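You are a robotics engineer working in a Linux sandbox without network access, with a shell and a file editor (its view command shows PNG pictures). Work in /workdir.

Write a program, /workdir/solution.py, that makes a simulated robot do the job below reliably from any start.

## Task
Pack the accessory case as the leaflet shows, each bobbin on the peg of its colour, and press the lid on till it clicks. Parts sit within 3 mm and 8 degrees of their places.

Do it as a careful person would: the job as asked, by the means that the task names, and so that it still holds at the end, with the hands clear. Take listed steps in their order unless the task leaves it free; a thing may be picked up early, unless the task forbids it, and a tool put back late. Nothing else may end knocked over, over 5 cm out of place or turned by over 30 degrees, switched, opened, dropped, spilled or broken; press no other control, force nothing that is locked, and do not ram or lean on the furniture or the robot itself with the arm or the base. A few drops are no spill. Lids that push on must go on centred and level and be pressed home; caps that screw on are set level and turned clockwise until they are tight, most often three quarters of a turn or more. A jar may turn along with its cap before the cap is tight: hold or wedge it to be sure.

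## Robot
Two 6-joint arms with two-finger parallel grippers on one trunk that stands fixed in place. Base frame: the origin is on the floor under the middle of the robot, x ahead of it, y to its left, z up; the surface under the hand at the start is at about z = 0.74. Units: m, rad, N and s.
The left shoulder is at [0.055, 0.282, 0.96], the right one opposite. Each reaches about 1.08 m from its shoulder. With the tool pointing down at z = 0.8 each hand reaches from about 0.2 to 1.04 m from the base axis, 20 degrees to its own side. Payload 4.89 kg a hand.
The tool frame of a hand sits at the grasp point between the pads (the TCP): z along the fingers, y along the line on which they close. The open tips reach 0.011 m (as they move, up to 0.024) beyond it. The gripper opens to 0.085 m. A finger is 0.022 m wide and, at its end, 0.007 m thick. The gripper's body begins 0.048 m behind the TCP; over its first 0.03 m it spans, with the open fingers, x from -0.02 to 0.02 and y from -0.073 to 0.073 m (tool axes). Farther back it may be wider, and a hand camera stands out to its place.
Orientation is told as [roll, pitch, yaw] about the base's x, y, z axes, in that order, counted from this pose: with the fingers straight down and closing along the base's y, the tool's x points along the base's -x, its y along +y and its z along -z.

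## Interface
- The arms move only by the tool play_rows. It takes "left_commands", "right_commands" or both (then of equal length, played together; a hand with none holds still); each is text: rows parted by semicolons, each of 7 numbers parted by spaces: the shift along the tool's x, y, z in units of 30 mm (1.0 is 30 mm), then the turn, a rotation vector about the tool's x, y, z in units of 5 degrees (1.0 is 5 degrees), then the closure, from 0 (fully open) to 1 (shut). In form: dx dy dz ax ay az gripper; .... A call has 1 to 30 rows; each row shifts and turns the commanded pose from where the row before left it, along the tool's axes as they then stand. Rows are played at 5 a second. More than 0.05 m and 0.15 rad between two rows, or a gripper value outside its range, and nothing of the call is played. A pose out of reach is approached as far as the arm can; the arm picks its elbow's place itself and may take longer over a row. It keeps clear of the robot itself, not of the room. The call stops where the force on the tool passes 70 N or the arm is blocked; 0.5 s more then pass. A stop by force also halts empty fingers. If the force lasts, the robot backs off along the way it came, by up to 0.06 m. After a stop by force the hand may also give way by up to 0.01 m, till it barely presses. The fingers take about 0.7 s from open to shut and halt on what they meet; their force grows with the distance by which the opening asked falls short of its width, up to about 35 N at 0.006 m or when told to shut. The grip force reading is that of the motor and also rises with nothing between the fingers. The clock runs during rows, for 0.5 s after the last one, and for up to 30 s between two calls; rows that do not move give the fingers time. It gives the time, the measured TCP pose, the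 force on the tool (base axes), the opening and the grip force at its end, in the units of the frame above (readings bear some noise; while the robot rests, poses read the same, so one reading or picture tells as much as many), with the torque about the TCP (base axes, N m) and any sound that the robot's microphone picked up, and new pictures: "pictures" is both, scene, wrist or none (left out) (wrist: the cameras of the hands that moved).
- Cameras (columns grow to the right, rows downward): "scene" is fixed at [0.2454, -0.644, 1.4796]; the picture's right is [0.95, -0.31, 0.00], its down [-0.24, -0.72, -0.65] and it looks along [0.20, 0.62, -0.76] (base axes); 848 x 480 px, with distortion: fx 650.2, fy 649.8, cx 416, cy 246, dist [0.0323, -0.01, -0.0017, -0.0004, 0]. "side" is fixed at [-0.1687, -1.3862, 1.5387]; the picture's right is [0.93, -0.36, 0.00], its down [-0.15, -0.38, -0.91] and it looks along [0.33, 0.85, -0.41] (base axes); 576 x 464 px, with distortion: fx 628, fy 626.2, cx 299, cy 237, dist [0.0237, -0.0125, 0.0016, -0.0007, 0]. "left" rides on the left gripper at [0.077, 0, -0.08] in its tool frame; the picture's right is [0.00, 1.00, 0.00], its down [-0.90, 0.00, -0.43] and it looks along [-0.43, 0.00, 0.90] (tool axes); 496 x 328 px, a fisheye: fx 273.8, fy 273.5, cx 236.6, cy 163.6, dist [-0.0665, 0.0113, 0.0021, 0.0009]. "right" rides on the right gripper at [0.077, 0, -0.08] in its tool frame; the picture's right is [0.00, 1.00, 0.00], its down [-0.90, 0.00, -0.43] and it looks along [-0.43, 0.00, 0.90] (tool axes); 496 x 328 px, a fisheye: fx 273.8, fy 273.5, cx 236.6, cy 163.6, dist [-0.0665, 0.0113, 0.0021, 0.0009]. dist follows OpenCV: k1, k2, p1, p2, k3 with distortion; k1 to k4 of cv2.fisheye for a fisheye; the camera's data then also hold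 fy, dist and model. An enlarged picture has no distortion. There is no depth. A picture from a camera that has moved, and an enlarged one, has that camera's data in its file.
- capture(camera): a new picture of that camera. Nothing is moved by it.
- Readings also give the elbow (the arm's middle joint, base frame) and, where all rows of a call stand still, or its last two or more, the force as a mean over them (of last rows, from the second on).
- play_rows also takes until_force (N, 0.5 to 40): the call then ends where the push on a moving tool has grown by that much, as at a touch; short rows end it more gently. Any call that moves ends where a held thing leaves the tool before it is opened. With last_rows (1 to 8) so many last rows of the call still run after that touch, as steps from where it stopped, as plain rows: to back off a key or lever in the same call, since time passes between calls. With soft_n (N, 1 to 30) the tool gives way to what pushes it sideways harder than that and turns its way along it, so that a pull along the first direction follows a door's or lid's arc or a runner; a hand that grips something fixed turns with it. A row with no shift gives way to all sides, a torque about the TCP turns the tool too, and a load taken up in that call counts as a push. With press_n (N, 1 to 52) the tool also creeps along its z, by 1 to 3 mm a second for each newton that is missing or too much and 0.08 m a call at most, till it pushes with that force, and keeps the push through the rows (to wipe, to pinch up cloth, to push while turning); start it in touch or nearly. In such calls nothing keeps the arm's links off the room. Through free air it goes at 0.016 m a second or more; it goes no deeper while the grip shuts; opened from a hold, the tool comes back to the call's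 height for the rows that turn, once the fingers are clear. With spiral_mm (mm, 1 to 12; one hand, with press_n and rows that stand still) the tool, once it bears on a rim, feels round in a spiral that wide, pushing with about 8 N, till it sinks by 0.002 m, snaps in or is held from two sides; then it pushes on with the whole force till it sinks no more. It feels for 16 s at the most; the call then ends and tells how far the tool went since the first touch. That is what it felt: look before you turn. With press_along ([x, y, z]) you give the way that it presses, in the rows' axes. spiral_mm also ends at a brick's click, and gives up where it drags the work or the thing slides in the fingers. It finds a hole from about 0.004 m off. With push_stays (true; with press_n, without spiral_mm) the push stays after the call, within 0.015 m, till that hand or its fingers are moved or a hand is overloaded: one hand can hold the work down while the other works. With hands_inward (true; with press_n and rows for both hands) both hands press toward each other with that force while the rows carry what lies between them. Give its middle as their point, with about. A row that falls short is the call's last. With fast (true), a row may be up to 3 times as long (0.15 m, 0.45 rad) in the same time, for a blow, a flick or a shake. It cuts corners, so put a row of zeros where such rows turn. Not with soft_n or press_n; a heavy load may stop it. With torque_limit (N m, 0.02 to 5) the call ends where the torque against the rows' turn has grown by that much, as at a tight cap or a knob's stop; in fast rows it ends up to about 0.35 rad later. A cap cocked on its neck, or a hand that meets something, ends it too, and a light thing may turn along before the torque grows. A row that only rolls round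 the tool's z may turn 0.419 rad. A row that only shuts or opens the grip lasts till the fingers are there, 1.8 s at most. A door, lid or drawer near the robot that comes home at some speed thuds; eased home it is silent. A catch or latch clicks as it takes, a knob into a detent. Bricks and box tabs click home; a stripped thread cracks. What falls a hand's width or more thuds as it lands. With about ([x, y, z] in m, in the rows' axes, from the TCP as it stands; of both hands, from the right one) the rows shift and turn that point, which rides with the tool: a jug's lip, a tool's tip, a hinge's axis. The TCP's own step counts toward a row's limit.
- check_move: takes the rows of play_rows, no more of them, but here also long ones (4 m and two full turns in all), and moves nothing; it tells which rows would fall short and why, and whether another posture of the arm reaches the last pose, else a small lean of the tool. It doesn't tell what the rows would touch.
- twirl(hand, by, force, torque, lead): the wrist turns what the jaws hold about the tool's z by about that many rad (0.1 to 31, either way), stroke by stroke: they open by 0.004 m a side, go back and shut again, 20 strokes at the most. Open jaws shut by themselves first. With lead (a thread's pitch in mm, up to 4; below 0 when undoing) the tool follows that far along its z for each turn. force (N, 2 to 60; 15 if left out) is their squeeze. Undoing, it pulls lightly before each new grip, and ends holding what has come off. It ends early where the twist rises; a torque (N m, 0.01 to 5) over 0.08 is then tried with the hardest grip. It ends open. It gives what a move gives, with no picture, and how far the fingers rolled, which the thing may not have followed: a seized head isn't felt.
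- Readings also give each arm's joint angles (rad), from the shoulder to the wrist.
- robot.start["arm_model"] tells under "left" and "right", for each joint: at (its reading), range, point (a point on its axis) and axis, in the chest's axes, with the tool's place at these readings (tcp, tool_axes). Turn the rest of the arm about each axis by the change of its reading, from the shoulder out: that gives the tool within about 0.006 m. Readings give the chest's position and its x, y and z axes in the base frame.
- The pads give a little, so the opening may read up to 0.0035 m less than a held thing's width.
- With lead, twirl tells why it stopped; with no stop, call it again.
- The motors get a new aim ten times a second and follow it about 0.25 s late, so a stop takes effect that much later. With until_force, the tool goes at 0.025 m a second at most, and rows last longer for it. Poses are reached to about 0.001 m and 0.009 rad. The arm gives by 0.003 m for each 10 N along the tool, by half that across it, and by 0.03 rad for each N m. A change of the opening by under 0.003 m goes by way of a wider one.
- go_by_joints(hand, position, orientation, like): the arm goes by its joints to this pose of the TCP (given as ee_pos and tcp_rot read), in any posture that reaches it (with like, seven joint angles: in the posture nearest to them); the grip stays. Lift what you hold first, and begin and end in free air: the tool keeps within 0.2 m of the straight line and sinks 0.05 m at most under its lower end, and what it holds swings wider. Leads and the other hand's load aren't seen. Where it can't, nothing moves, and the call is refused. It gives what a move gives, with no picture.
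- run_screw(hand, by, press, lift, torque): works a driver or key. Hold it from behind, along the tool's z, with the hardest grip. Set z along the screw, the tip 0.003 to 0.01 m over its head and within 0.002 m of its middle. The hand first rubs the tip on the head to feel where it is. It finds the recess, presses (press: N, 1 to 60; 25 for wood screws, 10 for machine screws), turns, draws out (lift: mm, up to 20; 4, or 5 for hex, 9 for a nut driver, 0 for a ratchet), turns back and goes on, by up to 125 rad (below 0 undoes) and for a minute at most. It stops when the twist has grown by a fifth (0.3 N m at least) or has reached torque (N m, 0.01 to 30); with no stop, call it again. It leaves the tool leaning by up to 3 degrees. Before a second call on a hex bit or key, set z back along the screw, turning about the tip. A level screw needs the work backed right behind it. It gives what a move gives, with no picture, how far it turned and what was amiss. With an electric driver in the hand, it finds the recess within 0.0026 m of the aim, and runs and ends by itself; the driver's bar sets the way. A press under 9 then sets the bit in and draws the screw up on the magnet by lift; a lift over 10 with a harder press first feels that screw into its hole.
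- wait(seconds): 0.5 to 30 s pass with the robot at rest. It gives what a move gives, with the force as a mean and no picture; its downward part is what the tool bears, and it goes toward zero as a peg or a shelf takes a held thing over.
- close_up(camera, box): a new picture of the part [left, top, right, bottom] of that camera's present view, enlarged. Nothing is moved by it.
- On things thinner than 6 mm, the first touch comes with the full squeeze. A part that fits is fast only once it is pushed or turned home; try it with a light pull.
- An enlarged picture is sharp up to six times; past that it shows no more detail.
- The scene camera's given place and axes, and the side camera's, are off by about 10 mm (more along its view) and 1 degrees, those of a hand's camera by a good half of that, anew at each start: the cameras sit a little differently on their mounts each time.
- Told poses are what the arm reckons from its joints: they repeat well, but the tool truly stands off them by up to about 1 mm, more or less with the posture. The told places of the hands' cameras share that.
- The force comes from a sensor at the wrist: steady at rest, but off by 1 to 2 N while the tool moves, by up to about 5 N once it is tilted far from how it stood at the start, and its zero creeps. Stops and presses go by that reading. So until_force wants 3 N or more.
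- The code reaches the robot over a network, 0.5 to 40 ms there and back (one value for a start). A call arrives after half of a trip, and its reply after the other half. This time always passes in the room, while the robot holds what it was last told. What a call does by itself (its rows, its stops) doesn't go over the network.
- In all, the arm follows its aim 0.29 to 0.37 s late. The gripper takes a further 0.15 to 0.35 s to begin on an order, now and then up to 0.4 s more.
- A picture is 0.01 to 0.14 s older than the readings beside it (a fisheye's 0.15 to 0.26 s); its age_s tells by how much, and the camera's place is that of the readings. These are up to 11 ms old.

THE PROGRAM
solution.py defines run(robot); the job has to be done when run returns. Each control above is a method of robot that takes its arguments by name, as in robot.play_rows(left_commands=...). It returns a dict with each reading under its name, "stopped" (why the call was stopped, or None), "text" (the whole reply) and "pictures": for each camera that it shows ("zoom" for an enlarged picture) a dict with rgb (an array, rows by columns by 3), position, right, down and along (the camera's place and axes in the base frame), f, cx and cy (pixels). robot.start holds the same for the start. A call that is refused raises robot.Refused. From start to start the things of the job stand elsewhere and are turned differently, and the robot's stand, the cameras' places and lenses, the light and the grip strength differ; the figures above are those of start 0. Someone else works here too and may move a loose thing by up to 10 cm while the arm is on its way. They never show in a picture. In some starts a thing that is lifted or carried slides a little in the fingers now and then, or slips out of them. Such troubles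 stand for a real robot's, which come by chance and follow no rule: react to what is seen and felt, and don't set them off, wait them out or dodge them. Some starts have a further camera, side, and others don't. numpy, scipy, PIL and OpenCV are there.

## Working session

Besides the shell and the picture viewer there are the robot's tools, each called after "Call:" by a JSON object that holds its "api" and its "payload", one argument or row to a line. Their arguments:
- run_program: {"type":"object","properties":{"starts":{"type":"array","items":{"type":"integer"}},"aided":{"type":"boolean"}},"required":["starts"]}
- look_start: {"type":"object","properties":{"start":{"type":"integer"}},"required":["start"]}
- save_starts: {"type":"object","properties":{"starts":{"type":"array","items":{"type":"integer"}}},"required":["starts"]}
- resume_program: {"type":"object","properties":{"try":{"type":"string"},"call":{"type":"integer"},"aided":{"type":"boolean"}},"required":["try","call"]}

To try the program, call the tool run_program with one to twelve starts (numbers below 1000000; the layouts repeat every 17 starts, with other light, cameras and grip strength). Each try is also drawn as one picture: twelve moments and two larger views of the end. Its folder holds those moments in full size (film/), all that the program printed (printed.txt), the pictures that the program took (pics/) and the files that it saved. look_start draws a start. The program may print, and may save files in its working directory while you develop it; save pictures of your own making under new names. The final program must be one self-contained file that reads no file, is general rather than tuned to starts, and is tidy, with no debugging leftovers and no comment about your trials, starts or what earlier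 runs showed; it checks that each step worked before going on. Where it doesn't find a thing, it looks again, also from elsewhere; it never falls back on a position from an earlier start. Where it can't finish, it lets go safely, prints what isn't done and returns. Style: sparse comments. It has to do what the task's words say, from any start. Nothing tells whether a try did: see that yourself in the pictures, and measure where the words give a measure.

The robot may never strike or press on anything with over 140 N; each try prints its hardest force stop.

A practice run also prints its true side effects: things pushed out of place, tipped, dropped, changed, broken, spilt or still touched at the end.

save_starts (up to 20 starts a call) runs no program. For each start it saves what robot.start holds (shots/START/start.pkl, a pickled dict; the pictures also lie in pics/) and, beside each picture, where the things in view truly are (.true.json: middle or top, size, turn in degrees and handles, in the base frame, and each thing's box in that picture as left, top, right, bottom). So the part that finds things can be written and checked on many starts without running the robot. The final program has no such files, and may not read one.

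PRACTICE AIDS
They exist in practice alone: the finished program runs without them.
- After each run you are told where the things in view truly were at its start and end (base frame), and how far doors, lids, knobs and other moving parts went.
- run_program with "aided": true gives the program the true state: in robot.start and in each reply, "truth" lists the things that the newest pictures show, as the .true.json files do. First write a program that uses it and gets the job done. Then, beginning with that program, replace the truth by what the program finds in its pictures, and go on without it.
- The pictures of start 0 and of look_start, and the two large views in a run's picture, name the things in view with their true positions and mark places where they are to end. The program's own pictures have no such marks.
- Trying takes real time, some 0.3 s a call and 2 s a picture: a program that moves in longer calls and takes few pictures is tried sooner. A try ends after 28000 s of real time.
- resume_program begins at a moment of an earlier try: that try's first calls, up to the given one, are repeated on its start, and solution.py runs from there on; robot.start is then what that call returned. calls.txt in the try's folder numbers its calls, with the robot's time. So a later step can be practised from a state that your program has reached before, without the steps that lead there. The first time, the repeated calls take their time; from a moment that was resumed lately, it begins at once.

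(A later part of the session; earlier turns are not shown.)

```bash
cd /workdir; ls; wc -l src/*.py; cat src/g_job.py
```

```text
all_truth.txt
build.py
dev
lm.py
mont.py
pics
runs
shots
solution.py
src
start0
view
  173 src/a_geometry.py
  239 src/b_vision.py
  239 src/c_things.py
  308 src/d_room.py
  276 src/e_arm.py
   98 src/f_plan.py
  329 src/g_job.py
 1662 total
# ---------------------------------------------------------------- the job

TILES = [(-150, -110), (70, -110), (70, 100), (70, 310), (-150, 310), (-150, 100), (-70, -290)]
OUTER_TILES = [(-150, -450), (70, -450), (150, -250), (150, 0), (150, 250), (70, 500), (-150, 500)]
SLANTED = (-16, -24)
ATTEMPTS = 10


class Failure(Exception):
    """The job cannot go on."""


class Job:
    def __init__(self, robot):
        self.room = Room()
        self.arms = [Arm(robot, side, self.room) for side in ('left', 'right')]
        self.arm, self.parts, self.lid = self.arms[0], [], case_lid()
        self.origin, self.is_shut = None, False

    def use(self, arm):
        if arm is not self.arm:
            self.arm.park()
            self.arm = arm
        if not arm.is_calibrated:
            arm.calibrate()
        return arm

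    def look(self, point, radius, distance, **choice):
        self.room.refresh()
        arm = self.arm if self.arm.load else min(
            self.arms, key=lambda arm: arm.viewpoints(point, distance, **choice)[1].min() + 1.5 * (arm is not self.arm))
        return self.use(arm).look(point, radius, distance, **choice)

    def look_at_tile(self, tile, **choice):
        return self.look(np.array([*tile, BOARD]) * MM, 0.15, 0.33, **choice)

    def locate_case(self):
        arm = self.arm
        for x, y in ((0, 0), (0, 0.2), (0, -0.2), (0.15, 0), (-0.15, 0)):
            with contextlib.suppress(Setback):
                fit = find_case(arm.look(np.array([x, y, 0]), 0.3, 0.42, yaws=[0], leans=[-10]))
                if fit.score > FAIR:
                    arm.set_frame(arm.frame @ nudged(fit.T, np.r_[0, 0, 0, rotvec(swing(fit.T[:3, 2], Z))]))
                    return arm.calibrate()
        raise Failure('the case was not found')

    def locate_leaflet(self):
        for y in (0, 0.15, -0.15):
            with contextlib.suppress(Setback):
                view = self.arm.look(np.array([0.2, y, 0.03]), 0.3, 0.45, yaws=[0, 20, -20], leans=[-25])
                place = find_leaflet([view])
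                if place is not None:
                    return place
        raise Failure('the leaflet was not found')

    def survey(self):
        room, (first, second) = self.room, self.arms
        second.park()
        self.parts = packing_list(ring_colours(self.locate_case()))
        second.set_frame(first.frame)
        room.leaflet = [(LEAFLET, self.locate_leaflet())]
        room.draw(room.fixtures, *room.leaflet[0], 5 * MM)
        room.draw(room.fixtures, STAND, inv(first.frame))
        room.things = [self.lid, *self.parts]
        views, doubtful = [self.look_at_tile(tile) for tile in TILES], []
        for part in sorted(room.things, key=lambda part: (part.colour == 'white', -part.body.radius)):
            found = sight(views, part, room)
            part.at = found.T if found.merit > FAINT else None
            if found.merit < 0.58:
                doubtful.append(part)
        for part in doubtful:
            self.locate(part)

    def track_case(self, view, hiding=()):
        """Notes where the case has slid to; gives the pose in which the view shows it, or None."""
        case = sight_case(view, self.room, [*self.room.blockers(), *hiding])
        if case is not None:
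            self.room.move_case(case)
        return case

    def find_case_again(self):
        for yaws in ((0, 15, -15), (60, -60)):
            fit = find_case(self.look(self.room.case[:3, 3], 0.24, 0.4, yaws=yaws))
            if fit.score > FAINT and abs(fit.T[2, 3]) < 5 * MM:
                return self.room.move_case(fit.T)
        raise Setback('the case is not seen')

    def registered(self, view):
        """A view of the case, moved so that it agrees with the room."""
        case = self.track_case(view)
        return view if case is None else view.moved(self.room.case @ inv(case))

    def examine(self, part, views=()):
        """Measures the part from close by and from several sides; tells whether it is there."""
        views, part.is_sharp = list(views), False
        for _ in range(3):
            in_case = self.room.is_over_case(part.at)
            radius = 0.07 if in_case else part.shape.radius + 0.025
            view = self.look(part.at[:3, 3], radius, 0.2, earlier=views, leans=SLANTED)
            views.append(self.registered(view) if in_case else view)
            found = sight(views, part, self.room, places=2)
            if found.merit > FAINT:
                if norm((found.T - part.at)[:3, 3]) > 0.025:
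                    views = views[-1:]
                part.at = found.T
            if len(views) > 1 and not FAINT < found.merit < 0.58:
                break
        part.is_sharp = len(views) > 1 and found.merit > FAIR
        return part.is_sharp

    def locate(self, part, views=()):
        """Finds the part where it was, or else round there, or else anywhere on the table."""
        if part.at is not None and self.examine(part, views):
            return
        near = [] if part.at is None else [tuple(part.at[:2, 3] / MM)]
        tiles = near + sorted(TILES, key=lambda tile: sum(norm(np.subtract(tile, n)) for n in near)) + OUTER_TILES
        for choice, tile in itertools.product(({}, dict(leans=SLANTED, yaws=(75, -75, 120, -120))), tiles):
            part.at = None
            with contextlib.suppress(Setback):
                found = sight([self.look_at_tile(tile, **choice)], part, self.room)
                part.at = found.T
                if found.merit > FAINT and self.examine(part):
                    return
        part.at = None
        raise Failure(f'the {part.name} was not found')

    def is_seated(self, part, T):
        shift, turn = part.apart(T, self.room.case @ part.seat)
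        return shift < 2.2 * MM and turn < 4.5 * DEG

    def approach(self, part):
        """Brings a hand in front of the best grasp that it can get to."""
        self.room.refresh(without=part)
        options = moves(self.room, self.arms, part, [1.0 * (arm is not self.arm) for arm in self.arms])
        for move in itertools.islice(options, 12):
            self.room.refresh()
            arm, tool = move.arm, move.lying @ move.grasp
            try:
                self.use(arm).opening = move.opening
                arm.travel(backed(tool), then=line(backed(tool), tool))
                return move
            except Setback:
                arm.failures.append((tool, np.inf))
                self.room.refresh(without=part)
        raise Setback(f'the {part.name} is out of reach')

    def pick(self, part):
        move = self.approach(part)
        arm = move.arm
        view = arm.zoom(part.at[:3, 3], part.shape.radius + 0.015)
        fit = Fit([view], part.shape, move.lying, (2.5, 2, 1, 1, 0.5), self.room.screens(part),
                  belief(move.lying, (2 * MM, 2 * MM, 0.5 * MM), (0.01, 0.01, 0.03)))
        if fit.edge_score < FAIR or norm((fit.T - move.lying)[:3, 3]) > 3 * MM:
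            arm.failures.append((move.lying @ move.grasp, 0.3))
            raise Setback(f'the {part.name} has moved')
        lying = part.nearest(fit.T, move.lying)
        tool = lying @ move.grasp
        arm.move(line(arm.aim, backed(tool)), still=0)
        why = arm.feel(backed(tool, 0.016), 5 * MM) or arm.feel(tool, 2 * MM)
        if why and norm((arm.tool - tool)[:3, 3]) > 2 * MM:
            arm.failures.append((tool, 1))
            raise Setback('the fingers met something')
        arm.grip(move.width - SQUEEZE)
        if not -4.5 < arm.width - move.width < 2.5:
            arm.failures.append((tool, 0.5))
            arm.grip(move.opening)
            raise Setback(f'the {part.name} is not in the fingers as meant')
        arm.load, self.origin, part.at = (part, inv(arm.aim) @ lying), lying, None
        return move

    def align(self, stage, tool):
        """Looks at the load and the case; gives the tool pose that sets the load down."""
        arm = self.arm
        part, held = arm.load
        view = arm.zoom((arm.tool @ held)[:3, 3], part.shape.radius + 0.012)
        fit = sight_held(view.moved(inv(arm.tool)), part, held)
        if not arm.is_holding or fit.score < FAINT:
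            raise Setback(f'the {part.name} is not seen in the fingers')
        arm.load, target = (part, fit.T), stage
        if stage is None:
            view = arm.zoom((self.room.case @ part.seat)[:3, 3] * (1, 1, 0), 0.08)
            case = self.track_case(view, [(part.shape, arm.tool @ fit.T)])
            if case is None:
                self.find_case_again()
                raise Setback('the case has moved')
            target = case @ part.seat
        return part.nearest(target, tool @ fit.T) @ inv(fit.T)

    def hover(self, stage):
        """Carries the load to just over its seat or a stage; gives the tool pose that sets it down."""
        arm, part = self.arm, self.arm.load[0]
        for _ in range(3):
            self.room.refresh()
            options = placings(self.room, arm, self.room.case @ part.seat if stage is None else stage)
            planned = next((tool for _, tool in options[:6] if arm.route(raised(tool, HOVER), [tool])), None)
            if planned is None:
                raise Setback(f'the {part.name} cannot be set down as it is held')
            arm.travel(raised(planned, HOVER))
            tool = self.align(stage, planned)
            if is_near(tool, planned, 5 * MM, 6 * DEG):
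                break
        for _ in range(3):
            above = raised(tool, max((arm.aim - tool)[2, 3], part.entry + 4 * MM))
            arm.move(line(arm.aim, above) + line(above, raised(tool, part.entry + 4 * MM), 0.012))
            planned, tool = tool, self.align(stage, tool)
            if is_near(tool, planned, 1.5 * MM, 2 * DEG):
                return tool
        raise Setback(f'the {part.name} keeps sliding')

    def lower(self, stage):
        """Sets the load down, working it in where it catches on a rim or a peg."""
        arm, part = self.arm, self.arm.load[0]
        tool = self.hover(stage)
        self.room.refresh()
        room = self.room.room_under(carry(tool, hand_points(arm.held_width, SPARE)[0]), 1)
        depth = np.clip(room - LEAST_ROOM, -MOST_DROP, 1.5 * MM)
        arm.move(line(arm.aim, raised(tool, part.entry + 3 * MM)), still=0)
        arm.feel(raised(tool, -depth), 1.2 * MM, 4)

        def height():
            if not arm.is_holding:
                raise Setback(f'the {part.name} slipped out')
            return (arm.tool - tool)[2, 3] + min(depth, 0)

        if stage is None and height() > 1.5 * MM:
            arm.press(10, 5)
        if stage is None and height() > 2.5 * MM:
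            arm.press(8, 3, spiral_mm=3)
        if height() > (2.5 if stage is None else 5) * MM:
            raise Setback(f'the {part.name} does not go down')

    def place(self, stage):
        arm, part = self.arm, self.arm.load[0]
        for tries_left in (2, 1, 0):
            try:
                self.lower(stage)
                if part is self.lid and stage is None:
                    self.press_lid()
                break
            except Setback:
                arm.grip(arm.opening)
                if not (arm.is_holding and tries_left):
                    raise
                arm.move(line(arm.aim, raised(arm.aim, 0.02), 0.01), still=0)
        part.at = arm.tool @ arm.load[1]
        arm.let_go(arm.held_width + SPARE)

    def press_lid(self):
        arm = self.arm
        for force in (28, 36, 45):
            arm.heard = ''
            arm.press(force, 10)
            if 'snap' in arm.heard or 'click' in arm.heard:
                self.is_shut = True
                return
        raise Setback('the lid does not click')

    def recover(self):
        """Frees the hand after a setback, setting down what it still holds."""
        arm = self.arm
        arm.grip(arm.opening)
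        self.room.refresh()
        if arm.is_holding:
            spots = [(placings(self.room, arm, T), T) for T in stages(self.room, arm.load[0])]
            spots = sorted((spot for spot in spots if spot[0]), key=lambda spot: spot[0][0][0])
            for stage in [*(T for _, T in spots[:2]), self.origin]:
                with contextlib.suppress(Setback):
                    if arm.is_holding:
                        return self.place(stage)
        if arm.load:
            part, held = arm.load
            if arm.is_holding:
                arm.feel(raised(arm.aim, TABLE * MM - arm.aim[2, 3]), 3 * MM)
            part.at = self.room.rested(part, arm.tool @ held)
            arm.let_go(arm.held_width + SPARE)
        elif not arm.is_free(arm.aim[None])[0]:
            arm.move(line(arm.aim, backed(arm.aim), 0.02))

    def pack(self, part):
        views = []
        for _ in range(ATTEMPTS):
            try:
                self.locate(part, views)
                views = []
                if part is not self.lid and self.is_seated(part, part.at):
                    return
                stage = self.pick(part).stage
                self.place(stage)
                if stage is None and part is not self.lid:
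                    views = [self.registered(self.arm.zoom(part.at[:3, 3], 0.06))]
            except Setback:
                views = []
                with contextlib.suppress(Setback):
                    self.recover()
            if self.is_shut:
                return
        raise Failure(f'the {part.name} could not be put in its place')

    def strays(self):
        """The parts that two views of the whole case don't show in their seats."""
        views = []
        for _ in range(2):
            views.append(self.registered(self.look(self.room.case[:3, 3], 0.125, 0.27, earlier=views, leans=(-10, -16))))
        sightings = [settle(views, part, part.at, self.room) for part in self.parts]
        return [part for part, found in zip(self.parts, sightings)
                if found.merit < FAIR or not self.is_seated(part, found.T)]

    def do(self):
        self.survey()
        for part in self.parts:
            self.pack(part)
        for part in self.strays():
            self.pack(part)
        self.pack(self.lid)

    def undone(self):
        names = [part.name for part in self.parts if part.at is None or not self.is_seated(part, part.at)]
        return (names if self.parts else ['all parts']) + [self.lid.name] * (not self.is_shut)


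def run(robot):
    job = Job(robot)
    try:
        job.do()
    except (Failure, Setback) as reason:
        print(f'Not in place: {", ".join(job.undone())} ({reason})')
    with contextlib.suppress(Setback):
        job.room.refresh()
        job.arm.park()
```

```bash
cd /workdir; cat src/e_arm.py; cat dev/tr.sh; cat dev/log.py; cat dev/show.py
```

```text
# ---------------------------------------------------------------- an arm and its camera

DOWN = pose(turn=np.diag([-1.0, 1.0, -1.0]))
MOUNT = pose((0.077, 0, -0.08), np.array([(0, 1, 0), (-0.9026, 0, -0.4305), (-0.4305, 0, 0.9026)]).T)
SURFACE = 0.74
OPEN, SQUEEZE, STAND_OFF = 85, 9, 0.07
RISES = np.array([0, 15, 30, 50, 80, 120, 170, 230, 300]) * MM


def line(A, B, pace=0.04, wind=0.0):
    """Poses from A to B, a row apart and slower at both ends; wind adds to the tool's roll."""
    shift, tilt = (B - A)[:3, 3], rotvec(swing(A[:3, 2], B[:3, 2]))
    roll = rotvec(inv(pose(turn=tilt) @ A) @ B)[2] + wind
    need = max(norm(shift) / pace, (norm(tilt) + abs(roll)) / 0.14)
    count = int(np.ceil(need)) + 2 if need > 1e-6 else 0
    steps = np.array([min(i + 1, count - i, 3) for i in range(count)])
    return [nudged(A, np.r_[shift, tilt] * t) @ spin(Z, roll * t) for t in steps.cumsum() / steps.sum()]


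def backed(tool, by=STAND_OFF):
    return tool @ pose(-Z * by)


def hand_eye(shots, hand_view, width, frame, others):
    """The camera's mount and the case's pose, from (view of the case, tool pose) and a view of the fingers."""
    sightings = []

    def note(fit, tool, turn_error):
        if fit.score < 0.4:
            raise Setback('the camera could not be calibrated')
        errors = inv(fit.information + np.eye(6)) + np.diag(np.repeat((3e-4, turn_error), 3) ** 2)
        sightings.append((tool, inv(fit.views[0].camera) @ fit.T, inv(np.linalg.cholesky(errors))))

    def misfit(guess):
        mount, case = nudged(MOUNT, guess[:6]), nudged(HERE, guess[6:])
        terms = [weight @ difference(tool @ mount @ seen, HERE if tool is HERE else case)
                 for tool, seen, weight in sightings]
        return np.concatenate([*terms, guess[:6] / np.repeat((0.01, 0.015), 3), rotvec(frame @ case)[:2] / 0.002])

    for view, tool in shots:
        note(find_case(view, others), tool, 2e-3)
    guess = least_squares(misfit, np.zeros(12), x_scale=1e-3).x
    view = View(hand_view.picture, nudged(MOUNT, guess[:6]), hand_view.balance)
    fits = [Fit([view], pads(width), T, (4, 3, 2, 1, 1, 0.5), most=400, prior=belief(T, (0.003, 0.003, 0.01), 0.02))
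            for T in (raised(HERE, dz * MM) for dz in range(-25, 26, 5))]
    note(max(fits, key=lambda fit: fit.score), HERE, 4e-3)
    guess = least_squares(misfit, guess, x_scale=1e-3).x
    return nudged(MOUNT, guess[:6]), nudged(HERE, guess[6:])


class Arm:
    """Moves one hand and takes its pictures. Its frame is the room's pose in the robot's base frame."""

    def __init__(self, robot, side, room):
        self.robot, self.side, self.room = robot, side, room
        self.sign = 1 if side == 'left' else -1
        self.lens = robot.start['pictures'][side]
        self.shoulder = np.add(robot.start['chest position'], robot.start['arm_model'][side]['point'][0])
        self.frame = pose((0.55, 0, SURFACE - TABLE * MM))
        self.mount, self.balance, self.is_calibrated = MOUNT, np.ones(3), False
        self.opening, self.load, self.reply = OPEN, None, robot.start
        self.failures, self.heard = [], ''
        self.aim = self.tool = self.reading()

    def reading(self):
        turn = Rotation.from_euler('xyz', self.reply[f'{self.side}_tcp_rot']).as_matrix()
        return inv(self.frame) @ pose(self.reply[f'{self.side}_ee_pos'], turn) @ DOWN

    @property
    def width(self):
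        return self.reply[f'{self.side}_width'] / MM

    @property
    def is_holding(self):
        return self.load is not None and self.width > self.opening + 3

    @property
    def held_width(self):
        return round(self.opening + SQUEEZE)

    def set_frame(self, frame):
        change = inv(frame) @ self.frame
        self.frame, self.aim, self.tool = frame, change @ self.aim, change @ self.tool

    def posture(self, tools):
        """For each tool pose: how strained the arm is (1 at its limits), the roll and the wrist."""
        T = self.frame @ tools
        y, z = T[:, :3, 1], T[:, :3, 2]
        hub = T[:, :3, 3] - 0.242 * z - self.shoulder
        offset, out = -0.134 * self.sign, norm(hub[:, :2], axis=1)
        heading = np.arctan2(hub[:, 1], hub[:, 0]) - np.arcsin(offset / np.maximum(out, 0.135))
        across = np.c_[-np.sin(heading), np.cos(heading), 0 * heading]
        link = unit(np.cross(z, across))
        wrist = hub - 0.1 * link - offset * across
        span = norm(wrist, axis=1)
        roll = np.arctan2((y * link).sum(1), (y * np.cross(link, z)).sum(1))
        strain = np.max([(span - 0.7) / 0.1, (0.3 - span) / 0.1, (0.3 - out) / 0.1,
                         (np.abs(roll) - 2.6) / 0.35, (np.abs((z * across).sum(1)) - 0.8) / 0.13], axis=0)
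        joints = np.stack([hub, hub - 0.1 * link, wrist], 1) + self.shoulder
        return np.maximum(strain, 0), roll, carry(inv(self.frame), joints)

    def effort(self, tools):
        """A cost for holding each pose; infinite if out of reach or if the wrist lacks room."""
        strain, _, joints = self.posture(tools)
        return np.where((strain < 1) & (self.room.room_under(joints, 55) > 0.07), 0.6 * strain ** 2, np.inf)

    def shunned(self, tools):
        """A cost for being like a pose that has failed."""
        costs = np.zeros(len(tools))
        for tool, cost in self.failures:
            alike = ((norm(tools[:, :3, 3] - tool[:3, 3], axis=1) < 0.02)
                     & (norm(tools[:, :3, :3] - tool[:3, :3], axis=(1, 2)) < 0.5))
            costs[alike] += cost
        return costs

    def is_free(self, tools):
        """Whether the hand and its load pass well over everything."""
        points = np.vstack(hand_points(round(self.width), 0))
        if self.load:
            part, held = self.load
            points = np.vstack([points, carry(held, thinned(part.body.skin, 6 * MM))])
        return self.room.room_under(spread(tools, points), 15) > 12 * MM

    def routes(self, start, goal):
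        """Clear paths that rise, cross over and sink, the lowest and shortest first."""
        low, high = sorted((start[2, 3], goal[2, 3]))
        levels = [*high + RISES, *(low + RISES)[low + RISES < high][::-1]]
        for detour, level in itertools.product((False, True), levels):
            up, over = (raised(T, max(level - T[2, 3], 0)) for T in (start, goal))
            corner = pose(Z * max(level, 0.15)) @ DOWN if detour else up
            for wind in (0, 2 * np.pi, -2 * np.pi):
                crossing = [up, *line(up, corner), *line(corner, over, wind=wind)]
                path = [*line(start, up), *crossing[1:], *line(over, goal)] or [goal]
                tools = np.array(path)
                strain, roll, _ = self.posture(tools)
                if np.abs(np.diff(roll)).max(initial=0) > 1 or not np.isfinite(self.effort(tools[3:])).all():
                    continue
                between = [B for A, C in itertools.pairwise(crossing) for B in (line(A, C) or [C])]
                if self.is_free(np.array([up, *between])).all():
                    yield path

    def rows(self, path):
        steps = [inv(A) @ B for A, B in itertools.pairwise([self.aim, *path])]
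        rows = [(*step[:3, 3] / 0.03, *rotvec(step) / (5 * DEG), 1 - self.opening / OPEN) for step in steps]
        return {f'{self.side}_commands': ';'.join(' '.join(f'{v:.5f}' for v in row) for row in rows)}

    def can_follow(self, path):
        sample = [path[i] for i in np.linspace(0, len(path) - 1, min(len(path), 30)).round().astype(int)]
        try:
            return 'every row is in reach' in self.robot.check_move(**self.rows(sample))['text']
        except self.robot.Refused:
            return False

    def take(self, reply):
        before = self.reading()
        self.reply = reply
        self.heard += ''.join(text for text in reply['text'].splitlines() if text.startswith('heard'))
        self.tool = nudged(self.tool, difference(self.reading(), before))

    def play(self, path, still=0, **options):
        """Leads the tool through the poses; tells why it stopped short, or None."""
        path = [*path, *[path[-1] if path else self.aim] * still]
        for first in range(0, len(path), 30):
            part = path[first:first + 30]
            self.take(self.robot.play_rows(**self.rows(part), **options))
            self.aim, why = part[-1], self.reply['stopped']
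            miss = difference(self.tool, self.aim)
            if not why and (norm(miss[:3]) > 0.015 or norm(miss[3:]) > 0.08):
                why = 'the arm fell short'
            if why or 'press_n' in options:
                self.aim = self.tool
            if why:
                return why
        return None

    def move(self, path, still=3):
        why = self.play(path, still)
        if why:
            raise Setback(why)

    def route(self, goal, then=()):
        """A path to the goal from whose end the arm can go on through the further poses, or None."""
        paths = itertools.islice(self.routes(self.aim, goal), 4)
        return next((path for path in paths if self.can_follow([*path, *then])), None)

    def travel(self, goal, then=(), still=3):
        path = self.route(goal, then)
        if not path:
            raise Setback('there is no clear way')
        self.move(path, still)

    def feel(self, goal, pace, force=5):
        """Goes straight to the goal, or until the hand meets something."""
        count = int(np.ceil(norm((goal - self.aim)[:3, 3]) / pace))
        step = difference(goal, self.aim)
        return self.play([nudged(self.aim, step * (k + 1) / count) for k in range(count)], until_force=force)

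    def grip(self, opening):
        self.opening = float(np.clip(opening, 0, OPEN))
        self.play([], still=3)

    def press(self, force, rows, **options):
        """Pushes down with the force, then eases off."""
        down = (self.aim[:3, :3].T @ -Z).tolist()
        if not self.play([], rows, press_n=force, press_along=down, **options):
            self.play([], 3 + force // 8, press_n=2, press_along=down)

    def let_go(self, opening):
        self.load = None
        self.grip(opening)
        self.move(line(self.aim, backed(self.aim), 0.02))

    def park(self):
        goals = np.array([inv(self.frame) @ pose((0.46, y * self.sign, SURFACE + 0.33)) @ DOWN
                          for y in np.arange(0.53, 0.3, -0.02)])
        goal = goals[np.isfinite(self.effort(goals)).argmax()]
        if norm((goal - self.aim)[:3, 3]) > 0.03:
            self.travel(goal, still=0)

    def picture(self, box):
        picture = self.robot.close_up(camera=self.side, box=[int(v) for v in box])['pictures']['zoom']
        axes = Rotation.from_matrix(np.stack([picture[key] for key in ('right', 'down', 'along')], 1))
        self.aim = self.tool = inv(self.frame) @ pose(picture['position'], axes.as_matrix()) @ inv(MOUNT)
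        hand = [(shape(round(self.width)), self.tool) for shape in (fingers, palm)]
        return View(picture, self.tool @ self.mount, self.balance, hand + self.room.leaflet)

    def zoom(self, point, radius):
        """An enlarged picture of the ball round a point."""
        lens = self.lens
        ray = carry(inv(self.tool @ self.mount), point)
        off = angle(unit(ray), Z)
        bent = off * np.polyval([*lens['dist'][::-1], 1], off ** 2)
        size = np.array(lens['rgb'].shape[1::-1])
        middle = np.clip((lens['cx'], lens['cy']) + lens['f'] * bent * unit(ray[:2]), 20, size - 20)
        half = np.clip(lens['f'] * radius / norm(ray), 30, 190)
        return self.picture([*np.maximum(middle - half, 0), *np.minimum(middle + half, size)])

    def viewpoints(self, point, distance, earlier=(), yaws=range(0, 360, 15), leans=(14, 0, -16)):
        """Tool poses from which the camera sees the point, and their costs.

        Poses close by are cheap, those that see it as the earlier views did are dear.
        """
        ahead = self.mount[:3, 3] + distance * spin(Y, -14 * DEG)[:3, 2]
        tools = np.array([pose(point, Z * yaw * DEG) @ DOWN @ spin(Y, lean * DEG) @ pose(-ahead)
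                          for yaw in yaws for lean in leans])
        eyes = (tools @ self.mount)[:, :3, 3]
        sights = unit(eyes - point)
        costs = self.effort(tools) + 2 * (1 - sights[:, 2]) + np.where(self.is_free(tools), 0, np.inf)
        costs += [0.3 * norm(difference(tool, self.aim)[3:]) for tool in tools]
        for view in earlier:
            costs += 3 * np.exp(-(norm(sights - unit(view.eye - point), axis=1) / 0.45) ** 2)
        for shape, place in self.room.leaflet:
            costs += 3 * shape.hides(carry(inv(place), eyes), carry(inv(place), point))
        return tools, costs

    def look(self, point, radius, distance, **choice):
        tools, costs = self.viewpoints(point, distance, **choice)
        for k in np.argsort(costs)[:6]:
            if np.isfinite(costs[k]):
                with contextlib.suppress(Setback):
                    self.opening = OPEN if self.load is None else self.opening
                    self.travel(tools[k])
                    return self.zoom(point, radius)
        raise Setback('there is no place to look from')

    def calibrate(self):
        """Finds how the camera truly sits and where the case is; gives the views of the case."""
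        known = self.room.case
        shots = [(self.look(known[:3, 3], 0.14, 0.37, yaws=yaw + np.array([0, 15, -15]), leans=(0, -10)),
                  self.tool) for yaw in (0, 75, -75)]
        self.mount, case = hand_eye(shots, self.picture((80, 130, 400, 328)), round(self.width), self.frame,
                                    self.room.blockers())
        self.set_frame(self.frame @ case @ inv(known))
        views = [View(view.picture, known @ inv(case) @ tool @ self.mount, self.balance) for view, tool in shots]
        self.balance, self.is_calibrated = white_balance(views[0], known), True
        return [View(view.picture, view.camera, self.balance) for view in views]
#!/bin/bash
# usage: tr.sh run from to
awk -v a=${2:-0} -v b=${3:-99999} '$1+0>=a && $1+0<=b' runs/$1/trace.txt | grep -v ' pic ' | sed -E "s/ +/ /g; s/\[ /[/g; s/ \]/]/g; s/stopped in row [0-9]+ \((left|right) hand\): //g; s/the force on the tool changed by as much as was asked; the commanded pose now lies on the row's line, as far along as the tool got/TOUCH/g; s/\| \[.*TOUCH.*//; s/'press_along': \[[^]]*\],? ?//; s/\"(left|right) joints allow[^\"]*\",? ?//g; s/-> //" | grep -v "play {'until_force': 5} | None" | cut -c1-${4:-200}
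# ---- development logging
import pickle, time, traceback, sys
LOG, TRACE, JOB, DEPTH, BRIEF = [], [], [], [0], []
np.set_printoptions(suppress=True, precision=1, linewidth=200)
_picture = Arm.picture


def say(*a):
    t = max(arm.reply['t'] for arm in JOB[0].arms) if JOB else 0
    TRACE.append('%6.1f %s%s' % (t, '  ' * DEPTH[0], ' '.join(str(x) for x in a)))


def pp(T):
    return 'None' if T is None else '%s z%s' % (T[:3, 3] * 1e3, (T[:3, 2] * 100).round().astype(int))


def dd(A, B):
    d = difference(A, B)
    return '%smm %sdeg' % (d[:3] * 1e3, d[3:] / DEG)


def _logged_picture(self, box):
    view = _picture(self, box)
    f, names = sys._getframe(1), []
    while f and len(names) < 14:
        names.append(f.f_code.co_name)
        f = f.f_back
    LOG.append(dict(side=self.side, by=[n for n in names if n != 'wrapped'], png=cv2.imencode('.png', view.rgb)[1], f=view.f, centre=view.centre,
                    camera=view.camera, tool=self.tool, width=self.width, case=self.frame, tray=self.room.case, mount=self.mount,
                    balance=self.balance, t=self.reply['t'], leaflet=[T for _, T in self.room.leaflet],
                    things={p.name: p.at for p in self.room.things}, part=getattr(JOB[0], 'current', None), fits=[],
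                    load=self.load and (self.load[0].name, self.load[1])))
    say('pic', len(LOG) - 1, self.side)
    return view


Arm.picture = _logged_picture


def wrap(owner, name, before=None, after=None):
    inner = owner[name] if isinstance(owner, dict) else getattr(owner, name)

    def wrapped(*a, **k):
        if before:
            say(name, before(*a, **k))
            DEPTH[0] += 1
        try:
            r = inner(*a, **k)
        except Exception as e:
            if not getattr(e, 'told', 0):
                e.told = 1
                say('!!', name, repr(e))
                if name not in ('travel',):
                    BRIEF.append('%s:%s' % (getattr(JOB[0], 'current', '')[-8:], str(e)[-40:]))
            raise
        finally:
            DEPTH[0] -= bool(before)
        if after:
            text = after(r, *a, **k)
            if text:
                say('->', name, text)
        return r
    if isinstance(owner, dict):
        owner[name] = wrapped
    else:
        setattr(owner, name, wrapped)


def mark(name, T):
    if T is not None and LOG:
        LOG[-1]['fits'].append((name, T))
    return ''


def _pack(job, part):
    job.current = part.name
    return part.name


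def _play(r, arm, path, still=0, **o):
    if r or o:
        return '%s | %s | at %s F%s w%.1f | %s' % (o, r, arm.tool[:3, 3] * 1e3, np.array(arm.reply[arm.side + '_ft_force']), arm.width,
                                                 [l for l in arm.reply['text'].splitlines() if not l.startswith(('left_', 'right_', 't:', 'chest'))] if r or 'press_n' in o else '')


G = globals()
wrap(Job, '__init__', after=lambda r, job, robot: JOB.append(job))
wrap(Job, 'pack', _pack)
wrap(Job, 'locate', lambda job, part, *a: part.name)
wrap(Job, 'lower')
wrap(Job, 'press_lid')
wrap(Job, 'strays', lambda job: '', lambda r, job: str([p.name for p in r]))
wrap(Job, 'recover', lambda job: '')
wrap(Job, 'pick', lambda job, part: pp(part.at))
wrap(Job, 'approach', after=lambda m, job, part: '%s w%d %s tool %s' % (m.arm.side, m.width, 'seat' if m.stage is None else 'STAGE ' + pp(m.stage), pp(m.lying @ m.grasp)))
wrap(Job, 'place', lambda job, stage: pp(stage))
wrap(Job, 'align', after=lambda r, job, target, tool: dd(r, tool) + ' goal ' + pp(r))
wrap(Job, 'is_seated', after=lambda r, job, part, T: '%s %s %s' % (r, part.name, dd(part.nearest(T, job.room.case @ part.seat), job.room.case @ part.seat)))
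wrap(Arm, 'calibrate', lambda arm: arm.side, lambda r, arm: 'case %s mount %s' % (pp(arm.frame), dd(arm.mount, MOUNT)))
wrap(Arm, 'travel')
wrap(Arm, 'play', after=_play)
wrap(Arm, 'grip', after=lambda r, arm, o: 'asked %.1f width %.1f force %.1f' % (o, arm.width, arm.reply[arm.side + '_grip_force']))
wrap(G, 'sight', after=lambda r, views, part, room, **k: '%s n%d merit %.2f %s' % (part.name, len(views), r.merit, pp(r.T)) + mark(part.name, r.T))
wrap(G, 'sight_held', after=lambda r, view, part, held: 'score %.2f %s' % (r.score, dd(r.T, held)) + mark(part.name, JOB[0].arm.tool @ r.T))
wrap(G, 'sight_case', after=lambda r, view, room, others: ('UNSEEN' if r is None else dd(r, HERE)) + mark('case', r))
_fit = Fit.__init__


def _logged_fit(self, views, shape, T, *a, **k):
    _fit(self, views, shape, T, *a, **k)
    who = sys._getframe(1).f_code.co_name
    if who in ('pick', 'is_seated'):
        say(who, 'fit score %.2f %.2f' % (self.edge_score, self.score), dd(self.T, T), mark(JOB[0].current, self.T))


Fit.__init__ = _logged_fit
_run = run


def run(robot):
    t0 = time.process_time()
    try:
        _run(robot)
    except Exception:
        say(traceback.format_exc())
        print(traceback.format_exc()[-500:])
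    job = JOB[0]
    print('t %.0f cpu %.0f' % (max(a.reply['t'] for a in job.arms), time.process_time() - t0), '; '.join(BRIEF)[:400])
    open('trace.txt', 'w').write('\n'.join(TRACE) + '\n')
    pickle.dump(dict(log=LOG, arms={a.side: (a.frame, a.mount, a.balance) for a in job.arms},
                     leaflet=[T for _, T in job.room.leaflet], seats={p.name: p.seat for p in job.parts},
                     things={p.name: p.at for p in job.room.things}), open('log.pkl', 'wb'))
# show.py RUN i j k ... : logged pictures with their fits
exec(open('/workdir/dev/load.py').read())
D=load('runs/'+sys.argv[1]);L=D['log']
P={p.name:p.shape for p in [case_lid(),*packing_list(dict(yellow=12,blue=48,red=84))]};P['case']=CASE
idx=[int(a) for a in sys.argv[2:] if a.isdigit()] or [i for i,e in enumerate(L) if sys.argv[2] in e['by'][:5] and (len(sys.argv)<4 or sys.argv[3] in str(e['part']))]
ims=[]
for i in idx[:24]:
    e=L[i];v=toview(e);s=(400 if len(idx)>4 else 700)/max(v.size)
    ims.append(overlay(v,[(P[n],T) for n,T in e['fits'][-3:] if 'raw' not in sys.argv],s,'%d t%.0f %s %s'%(i,e['t'],e['by'][1],e['part'])))
sheet(ims,'view/a.png',4 if len(idx)>4 else 2)
```

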